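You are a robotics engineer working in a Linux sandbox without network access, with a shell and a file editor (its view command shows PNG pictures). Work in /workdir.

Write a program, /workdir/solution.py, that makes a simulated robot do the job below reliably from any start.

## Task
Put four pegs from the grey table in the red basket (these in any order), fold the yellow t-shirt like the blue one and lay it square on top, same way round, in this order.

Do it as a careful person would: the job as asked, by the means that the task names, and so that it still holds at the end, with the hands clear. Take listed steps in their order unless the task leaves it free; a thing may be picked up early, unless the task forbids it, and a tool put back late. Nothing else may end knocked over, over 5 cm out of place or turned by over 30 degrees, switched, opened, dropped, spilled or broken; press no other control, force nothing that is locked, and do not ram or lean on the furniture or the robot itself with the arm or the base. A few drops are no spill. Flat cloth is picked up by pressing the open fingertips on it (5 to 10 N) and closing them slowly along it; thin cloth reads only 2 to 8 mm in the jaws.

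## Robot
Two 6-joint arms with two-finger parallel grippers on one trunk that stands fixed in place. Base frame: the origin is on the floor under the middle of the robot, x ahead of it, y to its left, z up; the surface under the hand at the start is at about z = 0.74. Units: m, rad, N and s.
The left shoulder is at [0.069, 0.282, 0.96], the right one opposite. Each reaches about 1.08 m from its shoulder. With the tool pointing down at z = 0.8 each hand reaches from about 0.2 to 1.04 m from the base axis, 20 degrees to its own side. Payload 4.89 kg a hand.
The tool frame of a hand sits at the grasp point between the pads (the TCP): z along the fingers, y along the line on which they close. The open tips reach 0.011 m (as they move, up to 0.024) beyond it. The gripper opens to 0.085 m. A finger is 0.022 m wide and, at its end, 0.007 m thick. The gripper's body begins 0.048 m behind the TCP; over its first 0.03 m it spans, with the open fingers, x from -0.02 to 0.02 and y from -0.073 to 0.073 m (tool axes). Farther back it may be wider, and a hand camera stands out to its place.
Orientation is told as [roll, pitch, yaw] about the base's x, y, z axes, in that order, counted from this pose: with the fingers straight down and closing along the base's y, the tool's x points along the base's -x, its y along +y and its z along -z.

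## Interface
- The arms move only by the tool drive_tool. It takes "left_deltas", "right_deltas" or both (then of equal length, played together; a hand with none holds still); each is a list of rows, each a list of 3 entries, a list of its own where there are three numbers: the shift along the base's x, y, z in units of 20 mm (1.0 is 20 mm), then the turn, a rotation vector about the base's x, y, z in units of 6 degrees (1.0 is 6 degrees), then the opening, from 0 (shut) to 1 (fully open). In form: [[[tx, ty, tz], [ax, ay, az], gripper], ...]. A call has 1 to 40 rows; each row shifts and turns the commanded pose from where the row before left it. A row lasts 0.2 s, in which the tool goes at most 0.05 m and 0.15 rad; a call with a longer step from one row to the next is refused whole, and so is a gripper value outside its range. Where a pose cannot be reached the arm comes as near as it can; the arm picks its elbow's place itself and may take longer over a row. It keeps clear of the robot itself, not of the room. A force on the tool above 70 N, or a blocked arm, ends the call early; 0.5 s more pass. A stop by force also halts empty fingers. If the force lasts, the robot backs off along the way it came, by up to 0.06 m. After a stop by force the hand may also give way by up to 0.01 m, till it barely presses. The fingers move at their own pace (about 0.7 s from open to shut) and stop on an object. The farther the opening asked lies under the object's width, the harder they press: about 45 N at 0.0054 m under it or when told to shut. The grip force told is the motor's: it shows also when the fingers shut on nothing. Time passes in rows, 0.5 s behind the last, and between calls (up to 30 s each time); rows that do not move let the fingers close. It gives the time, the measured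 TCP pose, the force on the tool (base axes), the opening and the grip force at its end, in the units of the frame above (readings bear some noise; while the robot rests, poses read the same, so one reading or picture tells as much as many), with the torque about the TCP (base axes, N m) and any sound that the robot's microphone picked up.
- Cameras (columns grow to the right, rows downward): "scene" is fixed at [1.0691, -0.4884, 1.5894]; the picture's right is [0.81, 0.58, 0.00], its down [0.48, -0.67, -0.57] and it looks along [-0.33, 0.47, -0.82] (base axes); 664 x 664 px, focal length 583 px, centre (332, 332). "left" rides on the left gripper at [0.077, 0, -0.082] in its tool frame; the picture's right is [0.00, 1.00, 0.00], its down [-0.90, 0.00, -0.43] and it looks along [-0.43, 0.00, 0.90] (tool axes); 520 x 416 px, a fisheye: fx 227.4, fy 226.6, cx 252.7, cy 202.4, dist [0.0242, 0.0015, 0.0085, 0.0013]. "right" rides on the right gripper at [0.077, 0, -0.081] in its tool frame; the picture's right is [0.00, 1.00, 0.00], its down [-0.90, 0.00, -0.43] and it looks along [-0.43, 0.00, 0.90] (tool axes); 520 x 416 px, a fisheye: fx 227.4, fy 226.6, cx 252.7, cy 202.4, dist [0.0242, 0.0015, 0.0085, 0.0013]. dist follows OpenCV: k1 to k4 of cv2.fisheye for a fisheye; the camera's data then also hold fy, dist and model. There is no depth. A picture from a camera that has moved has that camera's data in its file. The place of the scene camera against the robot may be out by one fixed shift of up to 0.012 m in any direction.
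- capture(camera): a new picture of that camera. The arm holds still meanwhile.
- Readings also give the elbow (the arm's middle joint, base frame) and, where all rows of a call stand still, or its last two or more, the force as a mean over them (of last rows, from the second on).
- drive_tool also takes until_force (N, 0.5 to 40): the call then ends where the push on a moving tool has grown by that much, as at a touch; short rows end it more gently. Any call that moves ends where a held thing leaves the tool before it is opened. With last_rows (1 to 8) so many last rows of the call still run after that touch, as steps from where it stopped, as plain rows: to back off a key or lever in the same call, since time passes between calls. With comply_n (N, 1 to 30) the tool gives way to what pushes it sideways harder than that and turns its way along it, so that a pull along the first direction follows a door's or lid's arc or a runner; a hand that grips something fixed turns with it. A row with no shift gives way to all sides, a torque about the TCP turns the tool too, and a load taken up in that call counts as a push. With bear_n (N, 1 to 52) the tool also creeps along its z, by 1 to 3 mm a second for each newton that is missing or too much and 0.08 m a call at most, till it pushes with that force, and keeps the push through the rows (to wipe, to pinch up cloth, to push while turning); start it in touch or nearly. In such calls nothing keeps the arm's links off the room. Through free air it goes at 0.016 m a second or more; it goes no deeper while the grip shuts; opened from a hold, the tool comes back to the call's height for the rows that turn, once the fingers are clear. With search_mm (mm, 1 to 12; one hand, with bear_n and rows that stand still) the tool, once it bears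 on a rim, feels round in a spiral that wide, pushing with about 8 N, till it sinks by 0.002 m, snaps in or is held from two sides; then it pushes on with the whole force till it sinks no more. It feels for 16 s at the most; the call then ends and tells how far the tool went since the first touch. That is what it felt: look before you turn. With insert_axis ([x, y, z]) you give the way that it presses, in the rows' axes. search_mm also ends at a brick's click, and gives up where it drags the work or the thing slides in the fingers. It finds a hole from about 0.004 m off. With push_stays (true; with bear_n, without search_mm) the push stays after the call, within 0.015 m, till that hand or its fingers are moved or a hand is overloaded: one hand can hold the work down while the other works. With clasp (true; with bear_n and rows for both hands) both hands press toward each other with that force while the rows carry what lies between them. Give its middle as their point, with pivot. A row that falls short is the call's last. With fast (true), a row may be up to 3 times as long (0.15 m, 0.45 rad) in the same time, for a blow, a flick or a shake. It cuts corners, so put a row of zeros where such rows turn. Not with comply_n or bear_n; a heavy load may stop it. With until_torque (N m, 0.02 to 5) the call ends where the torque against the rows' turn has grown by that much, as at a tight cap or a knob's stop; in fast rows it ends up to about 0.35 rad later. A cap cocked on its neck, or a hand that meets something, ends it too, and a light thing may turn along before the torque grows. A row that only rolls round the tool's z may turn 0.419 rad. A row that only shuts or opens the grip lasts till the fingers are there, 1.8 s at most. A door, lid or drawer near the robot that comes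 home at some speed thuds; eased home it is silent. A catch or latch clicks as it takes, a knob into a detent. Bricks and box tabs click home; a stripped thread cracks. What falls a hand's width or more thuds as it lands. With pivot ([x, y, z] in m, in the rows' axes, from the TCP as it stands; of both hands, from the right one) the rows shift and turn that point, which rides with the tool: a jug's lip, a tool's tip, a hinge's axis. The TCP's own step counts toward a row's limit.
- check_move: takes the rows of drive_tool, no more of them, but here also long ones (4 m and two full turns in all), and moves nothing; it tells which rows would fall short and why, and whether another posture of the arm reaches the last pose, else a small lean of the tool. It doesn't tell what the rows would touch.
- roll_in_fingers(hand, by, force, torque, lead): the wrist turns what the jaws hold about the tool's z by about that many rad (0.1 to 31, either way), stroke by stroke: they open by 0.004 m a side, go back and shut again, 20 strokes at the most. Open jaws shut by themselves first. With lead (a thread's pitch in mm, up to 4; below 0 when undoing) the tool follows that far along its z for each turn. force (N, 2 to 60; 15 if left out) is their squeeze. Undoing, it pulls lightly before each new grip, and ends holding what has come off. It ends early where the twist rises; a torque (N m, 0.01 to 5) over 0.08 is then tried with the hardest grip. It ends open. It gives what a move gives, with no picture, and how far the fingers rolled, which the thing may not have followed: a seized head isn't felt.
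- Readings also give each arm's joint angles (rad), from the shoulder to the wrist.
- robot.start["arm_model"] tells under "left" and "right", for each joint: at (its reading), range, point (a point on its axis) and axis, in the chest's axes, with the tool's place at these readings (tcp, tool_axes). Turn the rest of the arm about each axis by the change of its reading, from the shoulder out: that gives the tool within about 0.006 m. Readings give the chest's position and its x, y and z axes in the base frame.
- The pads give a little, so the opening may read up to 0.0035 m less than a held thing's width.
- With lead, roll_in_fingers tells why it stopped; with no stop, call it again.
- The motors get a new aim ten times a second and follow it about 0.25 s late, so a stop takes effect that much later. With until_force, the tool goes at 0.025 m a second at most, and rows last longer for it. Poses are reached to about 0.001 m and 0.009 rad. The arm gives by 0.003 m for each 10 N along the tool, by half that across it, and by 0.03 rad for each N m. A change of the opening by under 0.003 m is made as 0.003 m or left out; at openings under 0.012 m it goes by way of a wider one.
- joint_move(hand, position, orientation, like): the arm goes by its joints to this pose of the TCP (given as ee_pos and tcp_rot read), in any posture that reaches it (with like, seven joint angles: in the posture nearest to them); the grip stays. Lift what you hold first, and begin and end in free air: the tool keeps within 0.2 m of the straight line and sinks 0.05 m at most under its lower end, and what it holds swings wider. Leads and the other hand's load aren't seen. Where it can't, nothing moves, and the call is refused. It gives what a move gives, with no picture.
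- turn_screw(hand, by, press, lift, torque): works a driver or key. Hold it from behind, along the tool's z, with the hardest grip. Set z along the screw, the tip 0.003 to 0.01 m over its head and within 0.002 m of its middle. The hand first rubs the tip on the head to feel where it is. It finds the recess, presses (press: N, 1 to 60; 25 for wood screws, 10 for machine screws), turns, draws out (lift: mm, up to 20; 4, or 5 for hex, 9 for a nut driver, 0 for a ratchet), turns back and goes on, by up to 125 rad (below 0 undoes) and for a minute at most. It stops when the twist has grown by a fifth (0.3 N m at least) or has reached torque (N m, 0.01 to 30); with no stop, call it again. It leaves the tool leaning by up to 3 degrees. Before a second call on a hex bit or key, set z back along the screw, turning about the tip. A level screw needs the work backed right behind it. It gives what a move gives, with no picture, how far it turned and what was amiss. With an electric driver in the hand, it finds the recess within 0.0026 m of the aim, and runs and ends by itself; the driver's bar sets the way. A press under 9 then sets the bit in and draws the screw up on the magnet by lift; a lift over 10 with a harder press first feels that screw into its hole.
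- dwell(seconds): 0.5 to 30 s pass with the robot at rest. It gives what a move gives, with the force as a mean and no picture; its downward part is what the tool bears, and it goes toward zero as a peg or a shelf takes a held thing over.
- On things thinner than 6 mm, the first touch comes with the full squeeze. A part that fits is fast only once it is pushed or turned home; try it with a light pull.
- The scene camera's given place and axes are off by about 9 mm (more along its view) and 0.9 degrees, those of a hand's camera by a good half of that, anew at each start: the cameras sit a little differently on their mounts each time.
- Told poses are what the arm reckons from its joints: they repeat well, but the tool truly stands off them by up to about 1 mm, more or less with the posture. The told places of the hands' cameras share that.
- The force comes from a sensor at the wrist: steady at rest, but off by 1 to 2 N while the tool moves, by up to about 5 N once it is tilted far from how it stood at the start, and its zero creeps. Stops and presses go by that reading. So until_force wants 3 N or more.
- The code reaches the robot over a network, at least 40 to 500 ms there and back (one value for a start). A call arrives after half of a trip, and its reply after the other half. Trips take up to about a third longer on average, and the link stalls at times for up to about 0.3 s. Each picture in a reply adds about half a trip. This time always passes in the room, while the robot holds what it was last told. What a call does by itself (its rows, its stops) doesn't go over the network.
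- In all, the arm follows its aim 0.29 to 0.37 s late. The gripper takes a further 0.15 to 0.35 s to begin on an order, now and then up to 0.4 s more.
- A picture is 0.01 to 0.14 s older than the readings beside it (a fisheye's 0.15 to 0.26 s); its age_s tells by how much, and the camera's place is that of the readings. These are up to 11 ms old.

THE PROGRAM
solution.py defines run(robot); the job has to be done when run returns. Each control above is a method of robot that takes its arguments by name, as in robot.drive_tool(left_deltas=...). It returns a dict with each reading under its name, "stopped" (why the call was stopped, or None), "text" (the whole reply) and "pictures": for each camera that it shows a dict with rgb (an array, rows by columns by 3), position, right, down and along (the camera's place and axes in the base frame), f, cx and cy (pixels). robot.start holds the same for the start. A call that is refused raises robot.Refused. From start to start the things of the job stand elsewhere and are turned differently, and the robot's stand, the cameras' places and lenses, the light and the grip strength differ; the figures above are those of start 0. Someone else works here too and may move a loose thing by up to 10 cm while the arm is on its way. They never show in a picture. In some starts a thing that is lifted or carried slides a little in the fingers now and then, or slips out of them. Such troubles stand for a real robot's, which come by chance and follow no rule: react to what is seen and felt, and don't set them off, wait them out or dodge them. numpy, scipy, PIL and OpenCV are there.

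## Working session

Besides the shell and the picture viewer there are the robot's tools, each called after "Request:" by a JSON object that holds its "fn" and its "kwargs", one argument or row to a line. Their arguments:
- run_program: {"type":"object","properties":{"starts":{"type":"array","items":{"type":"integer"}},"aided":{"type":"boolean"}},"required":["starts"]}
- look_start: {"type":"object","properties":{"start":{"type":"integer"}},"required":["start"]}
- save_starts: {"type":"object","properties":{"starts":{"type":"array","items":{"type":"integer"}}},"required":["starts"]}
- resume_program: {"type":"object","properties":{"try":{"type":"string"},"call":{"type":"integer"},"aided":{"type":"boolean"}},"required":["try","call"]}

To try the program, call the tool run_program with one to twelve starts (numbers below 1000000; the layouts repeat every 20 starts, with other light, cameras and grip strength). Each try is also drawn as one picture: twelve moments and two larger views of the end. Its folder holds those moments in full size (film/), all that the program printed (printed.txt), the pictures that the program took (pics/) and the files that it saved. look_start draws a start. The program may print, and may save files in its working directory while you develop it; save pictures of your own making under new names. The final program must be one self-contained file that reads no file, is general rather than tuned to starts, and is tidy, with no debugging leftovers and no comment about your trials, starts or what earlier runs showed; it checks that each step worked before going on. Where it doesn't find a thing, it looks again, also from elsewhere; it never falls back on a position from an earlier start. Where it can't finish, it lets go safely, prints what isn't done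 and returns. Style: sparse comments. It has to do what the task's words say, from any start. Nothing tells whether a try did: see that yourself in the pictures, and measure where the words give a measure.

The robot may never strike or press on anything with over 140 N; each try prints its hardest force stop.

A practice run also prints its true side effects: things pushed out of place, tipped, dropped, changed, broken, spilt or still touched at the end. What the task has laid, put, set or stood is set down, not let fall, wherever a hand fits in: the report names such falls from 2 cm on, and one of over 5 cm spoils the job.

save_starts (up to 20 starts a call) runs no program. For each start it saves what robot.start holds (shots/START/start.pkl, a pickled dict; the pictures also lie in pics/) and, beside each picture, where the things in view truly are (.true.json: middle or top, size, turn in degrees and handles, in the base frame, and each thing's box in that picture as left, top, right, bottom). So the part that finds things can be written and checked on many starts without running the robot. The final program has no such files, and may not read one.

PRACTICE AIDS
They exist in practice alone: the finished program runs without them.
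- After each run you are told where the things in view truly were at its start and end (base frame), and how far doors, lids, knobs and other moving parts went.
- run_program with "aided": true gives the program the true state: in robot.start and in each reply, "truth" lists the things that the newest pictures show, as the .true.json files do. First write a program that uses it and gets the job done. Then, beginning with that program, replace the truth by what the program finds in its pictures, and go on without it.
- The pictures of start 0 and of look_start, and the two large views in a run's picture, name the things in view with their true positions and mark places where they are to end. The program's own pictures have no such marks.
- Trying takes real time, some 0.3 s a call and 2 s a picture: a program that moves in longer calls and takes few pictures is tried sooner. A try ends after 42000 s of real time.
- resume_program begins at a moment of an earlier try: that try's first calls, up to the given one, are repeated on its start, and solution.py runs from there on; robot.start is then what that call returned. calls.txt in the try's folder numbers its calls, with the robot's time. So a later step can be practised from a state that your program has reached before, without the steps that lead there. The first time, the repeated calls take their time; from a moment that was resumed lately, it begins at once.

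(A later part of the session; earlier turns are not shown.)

Request:
{"fn": "run_program", "kwargs": {
  "starts": [20,21,22,23,24,25,26,27,38,29]
}}

```text
start 20: the program crashed; ended at 328 s after 273 calls; force stops 0; side effects: none; picture: runs/007_start20/film.png
truly, at the start (base frame, m): peg middle [0.907, 0.222, 0.748], turned -26.0 degrees; basket top [0.725, 0.27, 0.744], turned -86.0 degrees; peg middle [0.895, -0.428, 0.748], turned 24.0 degrees; peg middle [0.946, -0.297, 0.748], turned 27.0 degrees; peg middle [0.842, 0.296, 0.748], turned 11.0 degrees; yellow t-shirt middle [0.814, -0.05, 0.742], its own corners (two of the hem, then the upper outer ends) [[0.631, -0.185, 0.742], [0.632, 0.084, 0.745], [0.901, 0.159, 0.743], [0.901, -0.259, 0.743]], the middle of its top edge [0.974, -0.05, 0.742], 100% lying open; folded blue t-shirt middle [0.718, -0.367, 0.77], turned -89.0 degrees; folded green t-shirt middle [0.727, -0.375, 0.75], turned -91.0 degrees; red basket middle [0.725, 0.27, 0.765], turned -86.0 degrees; peg jaw middle [0.893, -0.416, 0.748], turned to -0.0 degrees (shut 0.0, open 17.0); peg jaw middle [0.943, -0.285, 0.748], turned to -0.0 degrees (shut 0.0, open 17.0); peg jaw middle [0.843, 0.308, 0.748], turned to -0.0 degrees (shut 0.0, open 17.0)
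truly, at the end (base frame, m): peg middle [0.7, 0.273, 0.752], turned -86.0 degrees; basket top [0.726, 0.27, 0.744], turned -86.0 degrees; peg middle [0.734, 0.273, 0.752], turned -86.0 degrees; peg middle [0.946, -0.297, 0.748], turned 27.0 degrees; yellow t-shirt middle [0.814, -0.05, 0.742], its own corners (two of the hem, then the upper outer ends) [[0.631, -0.185, 0.742], [0.632, 0.084, 0.745], [0.901, 0.159, 0.743], [0.901, -0.259, 0.743]], the middle of its top edge [0.974, -0.05, 0.742], 100% lying open; peg middle [0.895, -0.428, 0.748], turned 24.0 degrees; red basket middle [0.726, 0.27, 0.765], turned -86.0 degrees; peg jaw middle [0.746, 0.27, 0.752], turned to -0.0 degrees (shut 0.0, open 17.0); peg jaw middle [0.712, 0.271, 0.752], turned to -0.0 degrees (shut 0.0, open 17.0); folded blue t-shirt middle [0.718, -0.367, 0.77], turned -89.0 degrees; folded green t-shirt middle [0.727, -0.375, 0.75], turned -91.0 degrees; peg jaw middle [0.893, -0.416, 0.748], turned to -0.0 degrees (shut 0.0, open 17.0)
truly, parts that move: peg jaw turns from 0 (shut) to 17 (open) degrees: -0 at the start, -0 to -0 on the way, -0 at the end; peg jaw turns from 0 (shut) to 17 (open) degrees: -0 at the start, -0 to -0 on the way, -0 at the end; peg jaw turns from 0 (shut) to 17 (open) degrees: -0 at the start, -0 to -0 on the way, -0 at the end; peg jaw turns from 0 (shut) to 17 (open) degrees: -0 at the start, -0 to -0 on the way, -0 at the end; peg jaw turns from 0 (shut) to 17 (open) degrees: 4.8 at the start, 4.8 to 4.8 on the way, 4.8 at the end; peg jaw turns from 0 (shut) to 17 (open) degrees: 4.9 at the start, 4.9 to 4.9 on the way, 4.9 at the end; peg jaw turns from 0 (shut) to 17 (open) degrees: 4.8 at the start, 4.8 to 4.8 on the way, 4.8 at the end; peg jaw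 turns from 0 (shut) to 17 (open) degrees: 4.8 at the start, 4.8 to 4.8 on the way, 4.8 at the end
Traceback (most recent call last):
  File "solution.py", line 839, in run
    clear_pegs(rig)
    ~~~~~~~~~~^^^^^
  File "solution.py", line 562, in clear_pegs
    raise Unfinished("not all pegs are in the basket")
<run_path>.Unfinished: not all pegs are in the basket

start 21: the program ran to its end; ended at 324 s after 180 calls; force stops 0; side effects: none; picture: runs/007_start21/film.png
truly, at the start (base frame, m): peg middle [0.973, -0.307, 0.748], turned 37.0 degrees; basket top [0.725, 0.27, 0.744], turned -86.0 degrees; peg middle [0.919, 0.324, 0.748], turned 12.0 degrees; peg middle [0.903, -0.424, 0.748], turned 0.0 degrees; peg middle [0.944, 0.188, 0.748], turned -43.0 degrees; yellow t-shirt middle [0.814, -0.05, 0.742], its own corners (two of the hem, then the upper outer ends) [[0.631, -0.185, 0.742], [0.632, 0.084, 0.745], [0.901, 0.159, 0.743], [0.901, -0.259, 0.743]], the middle of its top edge [0.974, -0.05, 0.742], 100% lying open; folded blue t-shirt middle [0.718, -0.367, 0.77], turned -89.0 degrees; folded green t-shirt middle [0.727, -0.375, 0.75], turned -91.0 degrees; red basket middle [0.725, 0.27, 0.765], turned -86.0 degrees; peg jaw middle [0.906, -0.413, 0.748], turned to -0.0 degrees (shut 0.0, open 17.0); peg jaw middle [0.969, -0.296, 0.748], turned to -0.0 degrees (shut 0.0, open 17.0)
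truly, at the end (base frame, m): peg middle [0.748, 0.274, 0.752], turned -86.0 degrees; basket top [0.725, 0.27, 0.744], turned -86.0 degrees; peg middle [0.703, 0.271, 0.752], turned -87.0 degrees; peg middle [0.735, 0.267, 0.759], turned 98.0 degrees; peg middle [0.72, 0.267, 0.768], turned 95.0 degrees; yellow t-shirt middle [0.725, -0.368, 0.796], its own corners (two of the hem, then the upper outer ends) [[0.821, -0.344, 0.789], [0.823, -0.412, 0.795], [0.734, -0.385, 0.787], [0.72, -0.324, 0.789]], the middle of its top edge [0.801, -0.366, 0.806], 24% lying open; folded blue t-shirt middle [0.718, -0.367, 0.77], turned -89.0 degrees; folded green t-shirt middle [0.726, -0.375, 0.75], turned -91.0 degrees; peg jaw middle [0.709, 0.269, 0.768], turned to -0.0 degrees (shut 0.0, open 17.0); peg jaw middle [0.715, 0.269, 0.752], turned to -0.0 degrees (shut 0.0, open 17.0); red basket middle [0.725, 0.27, 0.765], turned -86.0 degrees; peg jaw middle [0.735, 0.269, 0.747], turned to -0.0 degrees (shut 0.0, open 17.0); peg jaw middle [0.76, 0.271, 0.752], turned to -0.0 degrees (shut 0.0, open 17.0)
truly, parts that move: peg jaw turns from 0 (shut) to 17 (open) degrees: -0 at the start, -0 to -0 on the way, -0 at the end; peg jaw turns from 0 (shut) to 17 (open) degrees: -0 at the start, -0 to -0 on the way, -0 at the end; peg jaw turns from 0 (shut) to 17 (open) degrees: -0 at the start, -0 to -0 on the way, -0 at the end; peg jaw turns from 0 (shut) to 17 (open) degrees: -0 at the start, -0 to -0 on the way, -0 at the end; peg jaw turns from 0 (shut) to 17 (open) degrees: -0 at the start, -0 to -0 on the way, -0 at the end; peg jaw turns from 0 (shut) to 17 (open) degrees: 5.1 at the start, 5.1 to 5.1 on the way, 5.1 at the end; peg jaw turns from 0 (shut) to 17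 (open) degrees: 5.1 at the start, 5.1 to 5.1 on the way, 5.1 at the end; peg jaw turns from 0 (shut) to 17 (open) degrees: 5 at the start, 5 to 5 on the way, 5 at the end

start 22: the program ran to its end; ended at 375 s after 200 calls; force stops 0; side effects: none; picture: runs/007_start22/film.png
truly, at the start (base frame, m): peg middle [0.922, -0.355, 0.748], turned -7.0 degrees; basket top [0.725, 0.27, 0.744], turned -86.0 degrees; peg middle [0.964, 0.254, 0.748], turned -3.0 degrees; peg middle [0.741, 0.143, 0.748], turned -3.0 degrees; peg middle [0.917, -0.305, 0.748], turned -10.0 degrees; yellow t-shirt middle [0.814, -0.05, 0.742], its own corners (two of the hem, then the upper outer ends) [[0.631, -0.185, 0.742], [0.632, 0.084, 0.745], [0.901, 0.159, 0.743], [0.901, -0.259, 0.743]], the middle of its top edge [0.974, -0.05, 0.742], 100% lying open; folded blue t-shirt middle [0.718, -0.367, 0.77], turned -89.0 degrees; folded green t-shirt middle [0.727, -0.375, 0.75], turned -91.0 degrees; red basket middle [0.725, 0.27, 0.765], turned -86.0 degrees; peg jaw middle [0.745, 0.155, 0.748], turned to -0.0 degrees (shut 0.0, open 17.0); peg jaw middle [0.922, -0.295, 0.748], turned to -0.0 degrees (shut 0.0, open 17.0); peg jaw middle [0.926, -0.344, 0.748], turned to -0.0 degrees (shut 0.0, open 17.0); peg jaw middle [0.968, 0.265, 0.748], turned to -0.0 degrees (shut 0.0, open 17.0)
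truly, at the end (base frame, m): peg middle [0.744, 0.274, 0.752], turned -84.0 degrees; basket top [0.725, 0.27, 0.744], turned -86.0 degrees; peg middle [0.706, 0.272, 0.768], turned -94.0 degrees; yellow t-shirt middle [0.725, -0.362, 0.797], its own corners (two of the hem, then the upper outer ends) [[0.823, -0.332, 0.794], [0.826, -0.398, 0.791], [0.724, -0.324, 0.81], [0.707, -0.342, 0.794]], the middle of its top edge [0.802, -0.368, 0.821], 25% lying open; folded blue t-shirt middle [0.716, -0.367, 0.77], turned -89.0 degrees; folded green t-shirt middle [0.725, -0.375, 0.75], turned -91.0 degrees; peg jaw middle [0.717, 0.268, 0.77], turned to -0.0 degrees (shut 0.0, open 17.0); peg jaw middle [0.702, 0.267, 0.752], turned to -0.0 degrees (shut 0.0, open 17.0); red basket middle [0.725, 0.27, 0.765], turned -86.0 degrees; peg jaw middle [0.756, 0.272, 0.752], turned to -0.0 degrees (shut 0.0, open 17.0)
truly, parts that move: peg jaw turns from 0 (shut) to 17 (open) degrees: -0 at the start, -0 to -0 on the way, -0 at the end; peg jaw turns from 0 (shut) to 17 (open) degrees: -0 at the start, -0 to -0 on the way, -0 at the end; peg jaw turns from 0 (shut) to 17 (open) degrees: -0 at the start, -0 to -0 on the way, -0 at the end; peg jaw turns from 0 (shut) to 17 (open) degrees: -0 at the start, -0 to -0 on the way, -0 at the end; peg jaw turns from 0 (shut) to 17 (open) degrees: -0 at the start, -0 to 4.8 on the way, -0 at the end; peg jaw turns from 0 (shut) to 17 (open) degrees: 4.8 at the start, 4.8 to 4.8 on the way, 4.8 at the end; peg jaw turns from 0 (shut) to 17 (open) degrees: 4.8 at the start, 4.8 to 4.8 on the way, 4.8 at the end; peg jaw turns from 0 (shut) to 17 (open) degrees: 4.8 at the start, 4.8 to 4.8 on the way, 4.8 at the end

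start 23: the program crashed; ended at 223 s after 190 calls; force stops 0; side effects: none; picture: runs/007_start23/film.png
truly, at the start (base frame, m): peg middle [0.919, -0.319, 0.748], turned -14.0 degrees; basket top [0.725, 0.27, 0.744], turned -86.0 degrees; peg middle [0.905, -0.393, 0.748], turned -35.0 degrees; peg middle [0.866, 0.271, 0.748], turned 19.0 degrees; peg middle [0.878, 0.222, 0.748], turned -8.0 degrees; yellow t-shirt middle [0.814, -0.05, 0.742], its own corners (two of the hem, then the upper outer ends) [[0.631, -0.185, 0.742], [0.632, 0.084, 0.745], [0.901, 0.159, 0.743], [0.901, -0.259, 0.743]], the middle of its top edge [0.974, -0.05, 0.742], 100% lying open; folded blue t-shirt middle [0.718, -0.367, 0.77], turned -89.0 degrees; red basket middle [0.725, 0.27, 0.765], turned -86.0 degrees; folded green t-shirt middle [0.727, -0.375, 0.75], turned -91.0 degrees; peg jaw middle [0.866, 0.283, 0.748], turned to -0.0 degrees (shut 0.0, open 17.0); peg jaw middle [0.883, 0.233, 0.748], turned to -0.0 degrees (shut 0.0, open 17.0); peg jaw middle [0.925, -0.308, 0.748], turned to -0.0 degrees (shut 0.0, open 17.0); peg jaw middle [0.914, -0.386, 0.748], turned to -0.0 degrees (shut 0.0, open 17.0)
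truly, at the end (base frame, m): peg middle [0.744, 0.272, 0.752], turned -89.0 degrees; basket top [0.725, 0.27, 0.744], turned -86.0 degrees; peg middle [0.706, 0.271, 0.752], turned -87.0 degrees; peg middle [0.919, -0.319, 0.748], turned -14.0 degrees; yellow t-shirt middle [0.814, -0.05, 0.742], its own corners (two of the hem, then the upper outer ends) [[0.631, -0.185, 0.742], [0.632, 0.084, 0.745], [0.901, 0.159, 0.743], [0.901, -0.259, 0.743]], the middle of its top edge [0.974, -0.05, 0.742], 100% lying open; peg middle [0.905, -0.393, 0.748], turned -35.0 degrees; red basket middle [0.725, 0.27, 0.765], turned -86.0 degrees; peg jaw middle [0.755, 0.269, 0.752], turned to -0.0 degrees (shut 0.0, open 17.0); peg jaw middle [0.718, 0.268, 0.752], turned to -0.0 degrees (shut 0.0, open 17.0); folded blue t-shirt middle [0.718, -0.367, 0.77], turned -89.0 degrees; folded green t-shirt middle [0.727, -0.375, 0.75], turned -91.0 degrees; peg jaw middle [0.914, -0.386, 0.748], turned to -0.0 degrees (shut 0.0, open 17.0)
truly, parts that move: peg jaw turns from 0 (shut) to 17 (open) degrees: -0 at the start, -0 to -0 on the way, -0 at the end; peg jaw turns from 0 (shut) to 17 (open) degrees: -0 at the start, -0 to -0 on the way, -0 at the end; peg jaw turns from 0 (shut) to 17 (open) degrees: -0 at the start, -0 to -0 on the way, -0 at the end; peg jaw turns from 0 (shut) to 17 (open) degrees: -0 at the start, -0 to -0 on the way, -0 at the end; peg jaw turns from 0 (shut) to 17 (open) degrees: 4.6 at the start, 4.6 to 4.6 on the way, 4.6 at the end; peg jaw turns from 0 (shut) to 17 (open) degrees: 4.6 at the start, 4.6 to 4.6 on the way, 4.6 at the end; peg jaw turns from 0 (shut) to 17 (open) degrees: 4.7 at the start, 4.7 to 4.7 on the way, 4.7 at the end; peg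 jaw turns from 0 (shut) to 17 (open) degrees: 4.7 at the start, 4.7 to 4.7 on the way, 4.7 at the end
Traceback (most recent call last):
  File "solution.py", line 839, in run
    clear_pegs(rig)
    ~~~~~~~~~~^^^^^
  File "solution.py", line 562, in clear_pegs
    raise Unfinished("not all pegs are in the basket")
<run_path>.Unfinished: not all pegs are in the basket

start 24: the program ran to its end; ended at 333 s after 190 calls; force stops 0; side effects: none; picture: runs/007_start24/film.png
truly, at the start (base frame, m): peg middle [0.968, -0.423, 0.748], turned -29.0 degrees; basket top [0.725, 0.27, 0.744], turned -86.0 degrees; peg middle [0.93, 0.316, 0.748], turned -3.0 degrees; peg middle [0.876, 0.206, 0.748], turned -10.0 degrees; peg middle [0.98, -0.346, 0.748], turned 6.0 degrees; yellow t-shirt middle [0.814, -0.05, 0.742], its own corners (two of the hem, then the upper outer ends) [[0.631, -0.185, 0.742], [0.632, 0.084, 0.745], [0.901, 0.159, 0.743], [0.901, -0.259, 0.743]], the middle of its top edge [0.974, -0.05, 0.742], 100% lying open; red basket middle [0.725, 0.27, 0.765], turned -86.0 degrees; folded blue t-shirt middle [0.718, -0.367, 0.77], turned -89.0 degrees; folded green t-shirt middle [0.727, -0.375, 0.75], turned -91.0 degrees; peg jaw middle [0.881, 0.216, 0.748], turned to -0.0 degrees (shut 0.0, open 17.0)
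truly, at the end (base frame, m): peg middle [0.746, 0.276, 0.752], turned -89.0 degrees; basket top [0.725, 0.27, 0.744], turned -86.0 degrees; peg middle [0.704, 0.274, 0.752], turned -86.0 degrees; peg middle [0.732, 0.265, 0.759], turned 95.0 degrees; peg middle [0.717, 0.266, 0.772], turned 98.0 degrees; yellow t-shirt middle [0.726, -0.366, 0.796], its own corners (two of the hem, then the upper outer ends) [[0.814, -0.345, 0.794], [0.82, -0.386, 0.788], [0.72, -0.387, 0.785], [0.733, -0.37, 0.785]], the middle of its top edge [0.808, -0.369, 0.797], 26% lying open; folded blue t-shirt middle [0.718, -0.367, 0.77], turned -89.0 degrees; folded green t-shirt middle [0.727, -0.375, 0.75], turned -91.0 degrees; peg jaw middle [0.706, 0.267, 0.77], turned to -0.0 degrees (shut 0.0, open 17.0); peg jaw middle [0.716, 0.272, 0.752], turned to -0.0 degrees (shut 0.0, open 17.0); red basket middle [0.725, 0.27, 0.765], turned -86.0 degrees; peg jaw middle [0.732, 0.268, 0.747], turned to -0.0 degrees (shut 0.0, open 17.0); peg jaw middle [0.757, 0.273, 0.752], turned to -0.0 degrees (shut 0.0, open 17.0)
truly, parts that move: peg jaw turns from 0 (shut) to 17 (open) degrees: -0 at the start, -0 to -0 on the way, -0 at the end; peg jaw turns from 0 (shut) to 17 (open) degrees: -0 at the start, -0 to -0 on the way, -0 at the end; peg jaw turns from 0 (shut) to 17 (open) degrees: -0 at the start, -0 to -0 on the way, -0 at the end; peg jaw turns from 0 (shut) to 17 (open) degrees: -0 at the start, -0 to -0 on the way, -0 at the end; peg jaw turns from 0 (shut) to 17 (open) degrees: -0 at the start, -0 to -0 on the way, -0 at the end; peg jaw turns from 0 (shut) to 17 (open) degrees: 4.5 at the start, 4.5 to 4.5 on the way, 4.5 at the end; peg jaw turns from 0 (shut) to 17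 (open) degrees: 4.5 at the start, 4.5 to 4.5 on the way, 4.5 at the end; peg jaw turns from 0 (shut) to 17 (open) degrees: 4 at the start, 4 to 4 on the way, 4 at the end

start 25: the program crashed; ended at 203 s after 182 calls; force stops 0; side effects: none; picture: runs/007_start25/film.png
truly, at the start (base frame, m): peg middle [0.763, -0.246, 0.748], turned 23.0 degrees; basket top [0.725, 0.27, 0.744], turned -86.0 degrees; peg middle [0.749, 0.159, 0.748], turned -12.0 degrees; peg middle [0.902, 0.298, 0.748], turned 10.0 degrees; peg middle [0.9, -0.407, 0.748], turned 32.0 degrees; yellow t-shirt middle [0.814, -0.05, 0.742], its own corners (two of the hem, then the upper outer ends) [[0.631, -0.185, 0.742], [0.632, 0.084, 0.745], [0.901, 0.159, 0.743], [0.901, -0.259, 0.743]], the middle of its top edge [0.974, -0.05, 0.742], 100% lying open; red basket middle [0.725, 0.27, 0.765], turned -86.0 degrees; peg jaw middle [0.755, 0.169, 0.748], turned to -0.0 degrees (shut 0.0, open 17.0); peg jaw middle [0.761, -0.234, 0.748], turned to -0.0 degrees (shut 0.0, open 17.0); folded blue t-shirt middle [0.715, -0.382, 0.77], turned -88.0 degrees; folded green t-shirt middle [0.724, -0.39, 0.75], turned -91.0 degrees; peg jaw middle [0.903, 0.31, 0.748], turned to -0.0 degrees (shut 0.0, open 17.0); peg jaw middle [0.897, -0.395, 0.748], turned to -0.0 degrees (shut 0.0, open 17.0)
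truly, at the end (base frame, m): peg middle [0.736, 0.271, 0.752], turned -86.0 degrees; basket top [0.725, 0.27, 0.744], turned -86.0 degrees; peg middle [0.749, 0.159, 0.748], turned -12.0 degrees; peg middle [0.9, -0.407, 0.748], turned 32.0 degrees; yellow t-shirt middle [0.814, -0.05, 0.742], its own corners (two of the hem, then the upper outer ends) [[0.631, -0.185, 0.742], [0.632, 0.084, 0.745], [0.901, 0.159, 0.743], [0.901, -0.259, 0.743]], the middle of its top edge [0.974, -0.05, 0.742], 100% lying open; peg middle [0.763, -0.246, 0.748], turned 23.0 degrees; peg jaw middle [0.748, 0.269, 0.752], turned to -0.0 degrees (shut 0.0, open 17.0); red basket middle [0.725, 0.27, 0.765], turned -86.0 degrees; peg jaw middle [0.755, 0.169, 0.748], turned to -0.0 degrees (shut 0.0, open 17.0); folded blue t-shirt middle [0.715, -0.382, 0.77], turned -88.0 degrees; folded green t-shirt middle [0.724, -0.39, 0.75], turned -91.0 degrees; peg jaw middle [0.761, -0.234, 0.748], turned to -0.0 degrees (shut 0.0, open 17.0); peg jaw middle [0.897, -0.395, 0.748], turned to -0.0 degrees (shut 0.0, open 17.0)
truly, parts that move: peg jaw turns from 0 (shut) to 17 (open) degrees: -0 at the start, -0 to -0 on the way, -0 at the end; peg jaw turns from 0 (shut) to 17 (open) degrees: -0 at the start, -0 to -0 on the way, -0 at the end; peg jaw turns from 0 (shut) to 17 (open) degrees: -0 at the start, -0 to -0 on the way, -0 at the end; peg jaw turns from 0 (shut) to 17 (open) degrees: -0 at the start, -0 to -0 on the way, -0 at the end; peg jaw turns from 0 (shut) to 17 (open) degrees: 4.1 at the start, 4.1 to 4.1 on the way, 4.1 at the end; peg jaw turns from 0 (shut) to 17 (open) degrees: 4.1 at the start, 4.1 to 4.1 on the way, 4.1 at the end; peg jaw turns from 0 (shut)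 to 17 (open) degrees: 3.9 at the start, 3.9 to 3.9 on the way, 3.9 at the end; peg jaw turns from 0 (shut) to 17 (open) degrees: 3.9 at the start, 3.9 to 3.9 on the way, 3.9 at the end
Traceback (most recent call last):
  File "solution.py", line 839, in run
    clear_pegs(rig)
    ~~~~~~~~~~^^^^^
  File "solution.py", line 562, in clear_pegs
    raise Unfinished("not all pegs are in the basket")
<run_path>.Unfinished: not all pegs are in the basket

start 26: the program crashed; ended at 236 s after 204 calls; force stops 0; side effects: none; picture: runs/007_start26/film.png
truly, at the start (base frame, m): peg middle [0.853, 0.311, 0.748], turned 28.0 degrees; basket top [0.725, 0.27, 0.744], turned -86.0 degrees; peg middle [0.98, -0.413, 0.748], turned 13.0 degrees; peg middle [0.896, 0.221, 0.748], turned -43.0 degrees; peg middle [0.947, -0.31, 0.748], turned 48.0 degrees; yellow t-shirt middle [0.814, -0.05, 0.742], its own corners (two of the hem, then the upper outer ends) [[0.631, -0.185, 0.742], [0.632, 0.084, 0.745], [0.901, 0.159, 0.743], [0.901, -0.259, 0.743]], the middle of its top edge [0.974, -0.05, 0.742], 100% lying open; red basket middle [0.725, 0.27, 0.765], turned -86.0 degrees; peg jaw middle [0.85, 0.322, 0.748], turned to -0.0 degrees (shut 0.0, open 17.0); folded blue t-shirt middle [0.718, -0.367, 0.77], turned -89.0 degrees; folded green t-shirt middle [0.727, -0.375, 0.75], turned -91.0 degrees; peg jaw middle [0.906, 0.227, 0.748], turned to -0.0 degrees (shut 0.0, open 17.0); peg jaw middle [0.941, -0.3, 0.748], turned to -0.0 degrees (shut 0.0, open 17.0)
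truly, at the end (base frame, m): peg middle [0.744, 0.271, 0.752], turned -89.0 degrees; basket top [0.725, 0.27, 0.744], turned -86.0 degrees; peg middle [0.702, 0.271, 0.752], turned -86.0 degrees; peg middle [0.729, 0.268, 0.759], turned 95.0 degrees; peg middle [0.98, -0.413, 0.748], turned 13.0 degrees; yellow t-shirt middle [0.814, -0.05, 0.742], its own corners (two of the hem, then the upper outer ends) [[0.631, -0.185, 0.742], [0.632, 0.084, 0.745], [0.901, 0.159, 0.743], [0.901, -0.259, 0.743]], the middle of its top edge [0.974, -0.05, 0.742], 100% lying open; red basket middle [0.725, 0.27, 0.765], turned -86.0 degrees; peg jaw middle [0.714, 0.268, 0.752], turned to -0.0 degrees (shut 0.0, open 17.0); peg jaw middle [0.756, 0.268, 0.752], turned to -0.0 degrees (shut 0.0, open 17.0); peg jaw middle [0.728, 0.27, 0.747], turned to -0.0 degrees (shut 0.0, open 17.0); folded blue t-shirt middle [0.718, -0.367, 0.77], turned -89.0 degrees; folded green t-shirt middle [0.727, -0.375, 0.75], turned -91.0 degrees
truly, parts that move: peg jaw turns from 0 (shut) to 17 (open) degrees: -0 at the start, -0 to -0 on the way, -0 at the end; peg jaw turns from 0 (shut) to 17 (open) degrees: -0 at the start, -0 to -0 on the way, -0 at the end; peg jaw turns from 0 (shut) to 17 (open) degrees: -0 at the start, -0 to -0 on the way, -0 at the end; peg jaw turns from 0 (shut) to 17 (open) degrees: -0 at the start, -0 to -0 on the way, -0 at the end; peg jaw turns from 0 (shut) to 17 (open) degrees: -0 at the start, -0 to -0 on the way, -0 at the end; peg jaw turns from 0 (shut) to 17 (open) degrees: 3 at the start, 3 to 3 on the way, 3 at the end; peg jaw turns from 0 (shut) to 17 (open) degrees: 3 at the start, 3 to 3 on the way, 3 at the end; peg jaw turns from 0 (shut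) to 17 (open) degrees: 2.9 at the start, 2.9 to 2.9 on the way, 2.9 at the end
Traceback (most recent call last):
  File "solution.py", line 839, in run
    clear_pegs(rig)
    ~~~~~~~~~~^^^^^
  File "solution.py", line 562, in clear_pegs
    raise Unfinished("not all pegs are in the basket")
<run_path>.Unfinished: not all pegs are in the basket

start 27: the program ran to its end; ended at 276 s after 161 calls; force stops 0; side effects: none; picture: runs/007_start27/film.png
truly, at the start (base frame, m): peg middle [0.765, -0.223, 0.748], turned 44.0 degrees; basket top [0.725, 0.27, 0.744], turned -86.0 degrees; peg middle [0.95, -0.42, 0.748], turned -39.0 degrees; peg middle [0.915, 0.3, 0.748], turned -2.0 degrees; peg middle [0.954, 0.216, 0.748], turned -11.0 degrees; yellow t-shirt middle [0.814, -0.05, 0.742], its own corners (two of the hem, then the upper outer ends) [[0.631, -0.185, 0.742], [0.632, 0.084, 0.745], [0.901, 0.159, 0.743], [0.901, -0.259, 0.743]], the middle of its top edge [0.974, -0.05, 0.742], 100% lying open; folded blue t-shirt middle [0.717, -0.388, 0.77], turned -90.0 degrees; folded green t-shirt middle [0.726, -0.397, 0.75], turned -92.0 degrees; peg jaw middle [0.759, -0.212, 0.748], turned to -0.0 degrees (shut 0.0, open 17.0); red basket middle [0.725, 0.27, 0.765], turned -86.0 degrees; peg jaw middle [0.96, -0.413, 0.748], turned to -0.0 degrees (shut 0.0, open 17.0)
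truly, at the end (base frame, m): peg middle [0.745, 0.274, 0.752], turned -89.0 degrees; basket top [0.725, 0.27, 0.744], turned -86.0 degrees; peg middle [0.702, 0.272, 0.752], turned -87.0 degrees; peg middle [0.727, 0.262, 0.759], turned 92.0 degrees; peg middle [0.95, -0.42, 0.748], turned -39.0 degrees; yellow t-shirt middle [0.731, -0.387, 0.799], its own corners (two of the hem, then the upper outer ends) [[0.826, -0.359, 0.777], [0.828, -0.415, 0.798], [0.744, -0.444, 0.785], [0.733, -0.373, 0.788]], the middle of its top edge [0.8, -0.371, 0.806], 24% lying open; folded blue t-shirt middle [0.714, -0.389, 0.77], turned -90.0 degrees; folded green t-shirt middle [0.723, -0.398, 0.75], turned -92.0 degrees; peg jaw middle [0.714, 0.27, 0.752], turned to -0.0 degrees (shut 0.0, open 17.0); red basket middle [0.725, 0.27, 0.765], turned -86.0 degrees; peg jaw middle [0.727, 0.265, 0.747], turned to -0.0 degrees (shut 0.0, open 17.0); peg jaw middle [0.756, 0.271, 0.752], turned to -0.0 degrees (shut 0.0, open 17.0)
truly, parts that move: peg jaw turns from 0 (shut) to 17 (open) degrees: -0 at the start, -0 to 4.5 on the way, 4.5 at the end; peg jaw turns from 0 (shut) to 17 (open) degrees: -0 at the start, -0 to -0 on the way, -0 at the end; peg jaw turns from 0 (shut) to 17 (open) degrees: -0 at the start, -0 to -0 on the way, -0 at the end; peg jaw turns from 0 (shut) to 17 (open) degrees: -0 at the start, -0 to 5.7 on the way, 5.7 at the end; peg jaw turns from 0 (shut) to 17 (open) degrees: -0 at the start, -0 to 5.5 on the way, 5.5 at the end; peg jaw turns from 0 (shut) to 17 (open) degrees: 5.5 at the start, 5.5 to 5.5 on the way, 5.5 at the end; peg jaw turns from 0 (shut) to 17 (open) degrees: 5.6 at the start, 5.6 to 5.6 on the way, 5.6 at the end; peg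 jaw turns from 0 (shut) to 17 (open) degrees: 5.6 at the start, 5.6 to 5.6 on the way, 5.6 at the end

start 38: the program ran to its end; ended at 441 s after 248 calls; force stops 0; side effects: none; picture: runs/007_start38/film.png
truly, at the start (base frame, m): peg middle [0.876, 0.19, 0.748], turned -6.0 degrees; basket top [0.725, 0.27, 0.744], turned -86.0 degrees; peg middle [0.878, 0.229, 0.748], turned -8.0 degrees; peg middle [0.889, -0.424, 0.748], turned -38.0 degrees; peg middle [0.953, -0.339, 0.748], turned 49.0 degrees; yellow t-shirt middle [0.814, -0.05, 0.742], its own corners (two of the hem, then the upper outer ends) [[0.631, -0.185, 0.742], [0.632, 0.084, 0.745], [0.901, 0.159, 0.743], [0.901, -0.259, 0.743]], the middle of its top edge [0.974, -0.05, 0.742], 100% lying open; folded blue t-shirt middle [0.718, -0.367, 0.77], turned -89.0 degrees; folded green t-shirt middle [0.727, -0.375, 0.75], turned -91.0 degrees; red basket middle [0.725, 0.27, 0.765], turned -86.0 degrees; peg jaw middle [0.899, -0.417, 0.748], turned to -0.0 degrees (shut 0.0, open 17.0); peg jaw middle [0.946, -0.329, 0.748], turned to -0.0 degrees (shut 0.0, open 17.0); peg jaw middle [0.88, 0.201, 0.748], turned to -0.0 degrees (shut 0.0, open 17.0); peg jaw middle [0.883, 0.24, 0.748], turned to -0.0 degrees (shut 0.0, open 17.0)
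truly, at the end (base frame, m): peg middle [0.747, 0.273, 0.752], turned -89.0 degrees; basket top [0.725, 0.27, 0.744], turned -86.0 degrees; peg middle [0.735, 0.268, 0.759], turned 96.0 degrees; peg middle [0.714, 0.264, 0.758], turned 75.0 degrees; yellow t-shirt middle [0.721, -0.372, 0.796], its own corners (two of the hem, then the upper outer ends) [[0.825, -0.314, 0.781], [0.81, -0.411, 0.795], [0.724, -0.329, 0.805], [0.737, -0.4, 0.793]], the middle of its top edge [0.8, -0.378, 0.794], 25% lying open; folded blue t-shirt middle [0.715, -0.367, 0.77], turned -89.0 degrees; folded green t-shirt middle [0.724, -0.376, 0.75], turned -91.0 degrees; peg jaw middle [0.709, 0.267, 0.768], turned to -0.0 degrees (shut 0.0, open 17.0); red basket middle [0.725, 0.27, 0.765], turned -86.0 degrees; peg jaw middle [0.758, 0.27, 0.752], turned to -0.0 degrees (shut 0.0, open 17.0)
truly, parts that move: peg jaw turns from 0 (shut) to 17 (open) degrees: -0 at the start, -0 to -0 on the way, -0 at the end; peg jaw turns from 0 (shut) to 17 (open) degrees: -0 at the start, -0 to -0 on the way, -0 at the end; peg jaw turns from 0 (shut) to 17 (open) degrees: -0 at the start, -0 to -0 on the way, -0 at the end; peg jaw turns from 0 (shut) to 17 (open) degrees: -0 at the start, -0 to -0 on the way, -0 at the end; peg jaw turns from 0 (shut) to 17 (open) degrees: -0 at the start, -0 to -0 on the way, -0 at the end; peg jaw turns from 0 (shut) to 17 (open) degrees: -0 at the start, -0 to 4.5 on the way, 4.5 at the end; peg jaw turns from 0 (shut) to 17 (open) degrees: -0 at the start, -0 to -0 on the way, -0 at the end; peg jaw turns from 0 (shut) to 17 (open) degrees: -0 at the start, -0 to -0 on the way, -0 at the end

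start 29: the program ran to its end; ended at 312 s after 179 calls; force stops 0; side effects: none; picture: runs/007_start29/film.png
truly, at the start (base frame, m): peg middle [0.907, -0.445, 0.748], turned -39.0 degrees; basket top [0.725, 0.27, 0.744], turned -86.0 degrees; peg middle [0.897, -0.311, 0.748], turned 44.0 degrees; peg middle [0.93, 0.217, 0.748], turned 30.0 degrees; peg middle [0.778, 0.165, 0.748], turned -9.0 degrees; yellow t-shirt middle [0.814, -0.05, 0.742], its own corners (two of the hem, then the upper outer ends) [[0.631, -0.185, 0.742], [0.632, 0.084, 0.745], [0.901, 0.159, 0.743], [0.901, -0.259, 0.743]], the middle of its top edge [0.974, -0.05, 0.742], 100% lying open; folded blue t-shirt middle [0.718, -0.367, 0.77], turned -89.0 degrees; folded green t-shirt middle [0.727, -0.375, 0.75], turned -91.0 degrees; red basket middle [0.725, 0.27, 0.765], turned -86.0 degrees; peg jaw middle [0.783, 0.176, 0.748], turned to -0.0 degrees (shut 0.0, open 17.0); peg jaw middle [0.891, -0.3, 0.748], turned to -0.0 degrees (shut 0.0, open 17.0); peg jaw middle [0.917, -0.438, 0.748], turned to -0.0 degrees (shut 0.0, open 17.0); peg jaw middle [0.927, 0.228, 0.748], turned to -0.0 degrees (shut 0.0, open 17.0)
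truly, at the end (base frame, m): peg middle [0.744, 0.273, 0.752], turned -90.0 degrees; basket top [0.725, 0.27, 0.744], turned -86.0 degrees; peg middle [0.703, 0.272, 0.752], turned -87.0 degrees; peg middle [0.731, 0.267, 0.759], turned 96.0 degrees; peg middle [0.719, 0.265, 0.771], turned 98.0 degrees; yellow t-shirt middle [0.721, -0.368, 0.796], its own corners (two of the hem, then the upper outer ends) [[0.811, -0.326, 0.79], [0.811, -0.401, 0.794], [0.718, -0.39, 0.785], [0.724, -0.371, 0.788]], the middle of its top edge [0.801, -0.364, 0.805], 26% lying open; folded blue t-shirt middle [0.716, -0.367, 0.77], turned -89.0 degrees; folded green t-shirt middle [0.725, -0.376, 0.75], turned -91.0 degrees; peg jaw middle [0.708, 0.267, 0.77], turned to -0.0 degrees (shut 0.0, open 17.0); peg jaw middle [0.715, 0.27, 0.752], turned to -0.0 degrees (shut 0.0, open 17.0); red basket middle [0.725, 0.27, 0.765], turned -86.0 degrees; peg jaw middle [0.755, 0.27, 0.752], turned to -0.0 degrees (shut 0.0, open 17.0)
truly, parts that move: peg jaw turns from 0 (shut) to 17 (open) degrees: -0 at the start, -0 to -0 on the way, -0 at the end; peg jaw turns from 0 (shut) to 17 (open) degrees: -0 at the start, -0 to 5 on the way, 5 at the end; peg jaw turns from 0 (shut) to 17 (open) degrees: -0 at the start, -0 to -0 on the way, -0 at the end; peg jaw turns from 0 (shut) to 17 (open) degrees: -0 at the start, -0 to -0 on the way, -0 at the end; peg jaw turns from 0 (shut) to 17 (open) degrees: 5.3 at the start, 5.3 to 5.3 on the way, 5.3 at the end; peg jaw turns from 0 (shut) to 17 (open) degrees: 5.3 at the start, 5.3 to 5.3 on the way, 5.3 at the end; peg jaw turns from 0 (shut) to 17 (open) degrees: 5.2 at the start, 5.2 to 5.2 on the way, 5.2 at the end; peg jaw turns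 from 0 (shut) to 17 (open) degrees: 5.3 at the start, 5.3 to 5.3 on the way, 5.3 at the end
```

```bash
cd /workdir; for s in 25 27; do grep -e peg: -e picked -e odd -e place runs/007_start$s/log.txt | cut -c1-110 | head -12; echo; done; for s in 21 22 24 27 38 29; do echo == $s; grep -e variant -e 'side:' -e 'half:' -e bundle -e RESULT -e odd runs/007_start$s/log.txt | sed 's/|.*//' | sed -n '1p;3p;5,$p'| cut -c1-200; done
```

```text
[ 105] peg: (([0.9011, 0.3052]), 10.0162, ([0.0818, 0.0213])) | 31.6 l[0.9069 0.2834 0.8755] g0.0591 F0.0 r[ 0
[ 111] peg: (([0.9015, 0.305 ]), 10.6062, ([0.0814, 0.0209])) | 33.3 l[0.9011 0.305 0.8747] g0.0591 F0.0 r[ 0.
[ 137] picked: 0 | 43.1 l[0.9014 0.3047 0.8142] g0.0185 F-0.3 r[ 0.5804 -0.4792 1.0003] g0.0851 F-0.1
[ 154] in place: (8410, 0) | 

[ 106] peg: (([0.9178, 0.3058]), -2.1676, ([0.0797, 0.0207])) | 31.3 l[0.9281 0.3146 0.8754] g0.0605 F-0.7 r[ 
[ 112] peg: (([0.917 , 0.3061]), -2.1154, ([0.0798, 0.0208])) | 33.0 l[0.9172 0.3059 0.8752] g0.0605 F-0.1 r[ 
[ 138] picked: 0 | 43.0 l[0.9168 0.3062 0.8118] g0.0181 F-1.2 r[ 0.58 -0.4792 1.0003] g0.0853 F0.8
[ 155] in place: (8609, 0) | 
[ 218] peg: (([0.9572, 0.2213]), -11.3851, ([0.0818, 0.0209])) | 65.7 l[0.9391 0.2375 0.8712] g0.0591 F-0.1 r[
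[ 225] peg: (([0.9573, 0.2212]), -11.5591, ([0.0819, 0.0209])) | 67.4 l[0.93 0.227 0.8724] g0.0591 F-0.4 r[ 0.
[ 254] picked: 12 | 77.2 l[0.9575 0.2215 0.8123] g0.0181 F-1.1 r[ 0.58 -0.4792 1.0003] g0.0853 F0.3
[ 272] in place: (8040, 31) | 
[ 347] peg: (([ 0.7633, -0.2164]), 44.4675, ([0.0812, 0.02 ])) | 98.1 l[0.5801 0.4803 0.9995] g0.0853 F0.0 r[ 
[ 354] peg: (([ 0.764 , -0.2155]), 45.2209, ([0.0787, 0.0198])) | 99.7 l[0.5801 0.4805 0.9994] g0.0853 F-0.3 r
[ 415] picked: 12 | 109.5 l[0.5802 0.4802 0.9995] g0.0853 F-0.2 r[ 0.7631 -0.2156 0.8118] g0.0184 F0.0
[ 434] in place: (6920, 33) | 

== 21
[ 0] variant: {'CARRY_SPAN': 0.045} 
[1266] side: (1, ([ 0.8099, -0.0503]), -0.0686, -0.1790, 0.1679, [0.076, 0.079, 0.079, 0.079, 0.078, 0.077], ([0.0619, 0.0791])) 
[2239] side: (-1, ([ 0.8099, -0.0491]), -0.0680, -0.1798, 0.1672, [0.082, 0.081, 0.08, 0.079, 0.08, 0.08], ([-0.0057, -0.0798])) 
[2239] half: (([ 0.7941, -0.0527]), -0.3414, 0.6297, 0.9784, [(0.078, 0.079), (0.079, 0.078), (0.079, 0.076), (0.077, 0.075), (0.074, 0.075)]) 
[2871] half: (([ 0.7941, -0.0527]), -0.3414, 0.6340, 0.7955, [(0.078, 0.077), (0.079, 0.079), (0.079, 0.078), (0.079, 0.078), (0.078, 0.076)]) 
[2910] bundle: (([ 0.7137, -0.0517]), 0.0, ([0.162, 0.158]), 0.0805) 
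[3660] RESULT: (([-0.0175, -0.0021, 0.0191, -0.0061]), ([0.1701, 0.1488]), -2.4941, 0.9300) 
== 22
[ 0] variant: {'DRAPE': 1} 
[1616] side: (1, ([ 0.8111, -0.0496]), -0.5024, -0.1796, 0.1693, [0.08, 0.081, 0.084, 0.084, 0.083, 0.082], ([0.0463, 0.0844])) 
[2270] side: (-1, ([ 0.8111, -0.0463]), 0.5233, -0.1807, 0.1681, [0.076, 0.081, 0.082, 0.082, 0.083, 0.083], ([ 0.093 , -0.0843])) 
[2270] half: (([ 0.7948, -0.0473]), -0.6458, 0.6302, 0.9803, [(0.078, 0.078), (0.082, 0.081), (0.083, 0.081), (0.081, 0.081), (0.078, 0.077)]) 
[2944] half: (([ 0.7948, -0.0473]), -0.6458, 0.6345, 0.8003, [(0.082, 0.076), (0.083, 0.08), (0.084, 0.08), (0.084, 0.081), (0.083, 0.082)]) 
[2996] bundle: (([ 0.7163, -0.0454]), 0.0, ([0.167, 0.167]), 0.0839) 
[3750] RESULT: (([-0.0224, -0.0055, 0.0214, 0.0035]), ([0.1696, 0.1588]), 2.8421, 0.8922) 
== 24
[ 0] variant: {'HEM_SHORT': -0.006, 'SLEEVE_SHORT': 0.03, 'CARRY_SPAN': 0.045, 'DRAPE': 1} 
[1406] side: (1, ([ 0.8102, -0.0502]), -0.0002, -0.1800, 0.1680, [0.077, 0.078, 0.079, 0.078, 0.078, 0.076], ([0.041, 0.079])) 
[1898] side: (-1, ([ 0.8102, -0.0448]), -0.0002, -0.1811, 0.1658, [0.074, 0.077, 0.08, 0.081, 0.077, 0.087], ([ 0.1168, -0.0866])) 
[1898] half: (([ 0.7926, -0.0486]), -1.8525, 0.6284, 0.9764, [(0.074, 0.075), (0.076, 0.076), (0.078, 0.076), (0.079, 0.073), (0.078, 0.078)]) 
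[2333] half: (([ 0.7926, -0.0486]), -1.8525, 0.6322, 0.7992, [(0.077, 0.077), (0.079, 0.081), (0.08, 0.081), (0.08, 0.081), (0.078, 0.078)]) 
[2366] bundle: (([ 0.7146, -0.0466]), 0.0, ([0.168, 0.162]), 0.0835) 
[3266] RESULT: (([-0.019 , -0.0033, 0.0148, 0.0063]), ([0.1673, 0.1618]), 0.1778, 0.9341) 
== 27
[ 0] variant: {'SLEEVE_DROP': 0.048, 'SLEEVE_SHORT': 0.046, 'COLLAR_DROP': 0.04, 'COLLAR_SHORT': 0.024} 
[1193] side: (1, ([ 0.8105, -0.0502]), -0.0002, -0.1770, 0.1679, [0.073, 0.073, 0.075, 0.077, 0.078, 0.076], ([0.1 , 0.078])) 
[1735] side: (-1, ([ 0.8105, -0.0495]), 0.3066, -0.1792, 0.1663, [0.077, 0.079, 0.08, 0.08, 0.083, 0.082], ([ 0.1157, -0.083 ])) 
[1735] half: (([ 0.7941, -0.0523]), -0.2148, 0.6314, 0.9785, [(0.076, 0.075), (0.076, 0.077), (0.078, 0.079), (0.079, 0.078), (0.078, 0.077)]) 
[2308] half: (([ 0.7941, -0.0523]), -0.2148, 0.6366, 0.7995, [(0.073, 0.076), (0.074, 0.079), (0.077, 0.08), (0.077, 0.08), (0.075, 0.081)]) 
[2335] bundle: (([ 0.7174, -0.054 ]), -0.5405, ([0.1633, 0.1573]), 0.0820) 
[3200] RESULT: (([-0.0264, -0.0092, 0.0247, 0.0052]), ([0.1701, 0.1562]), 3.8810, 0.9084) 
== 38
[ 0] variant: {'SLEEVE_DROP': 0.022, 'SLEEVE_SHORT': 0.03, 'CARRY_SPAN': 0.035} 
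[1785] side: (1, ([ 0.81, -0.05]), -7.6704e-05, -0.1770, 0.1690, [0.086, 0.082, 0.081, 0.078, 0.078, 0.076], ([-0.002, 0.08 ])) 
[2345] side: (-1, ([ 0.81 , -0.048]), 0.4091, -0.1787, 0.1679, [0.08, 0.081, 0.082, 0.081, 0.082, 0.083], ([ 0.1391, -0.0834])) 
[2345] half: (([ 0.795 , -0.0493]), -1.3695, 0.6306, 0.9787, [(0.084, 0.083), (0.08, 0.082), (0.08, 0.081), (0.079, 0.077), (0.077, 0.078)]) 
[2925] half: (([ 0.795 , -0.0493]), -1.3695, 0.6286, 0.7957, [(0.086, 0.086), (0.087, 0.086), (0.086, 0.086), (0.085, 0.086), (0.084, 0.084)]) 
[2980] bundle: (([ 0.7116, -0.0481]), -3.0940, ([0.1677, 0.1732]), 0.0841) 
[3708] RESULT: (([-0.0107, 0.0061, 0.0162, -0.0075]), ([0.1745, 0.1562]), -4.1734, 0.9300) 
== 29
[ 0] variant: {'HEM_SHORT': -0.003, 'COLLAR_DROP': 0.024, 'COLLAR_SHORT': 0.01, 'CARRY_SPAN': 0.05} 
[1391] side: (1, ([ 0.8097, -0.0502]), -0.2852, -0.1777, 0.1672, [0.078, 0.08, 0.081, 0.079, 0.077, 0.075], ([0.0126, 0.0801])) 
[2031] side: (-1, ([ 0.8097, -0.0468]), 0.0155, -0.1797, 0.1661, [0.075, 0.079, 0.082, 0.085, 0.087, 0.085], ([ 0.1032, -0.0869])) 
[2031] half: (([ 0.7929, -0.0502]), -2.0443, 0.6296, 0.9771, [(0.077, 0.076), (0.08, 0.079), (0.081, 0.08), (0.08, 0.08), (0.078, 0.076)]) 
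[2519] half: (([ 0.7929, -0.0502]), -2.0443, 0.6243, 0.7986, [(0.076, 0.076), (0.074, 0.082), (0.073, 0.086), (0.072, 0.089), (0.07, 0.093)]) 
[2567] bundle: (([ 0.7096, -0.052 ]), -8.5307, ([0.1683, 0.1629]), 0.0837) 
[3429] RESULT: (([-0.0164, -0.004 , 0.0102, 0.0043]), ([0.1638, 0.1593]), 0.4495, 0.9367) 
```

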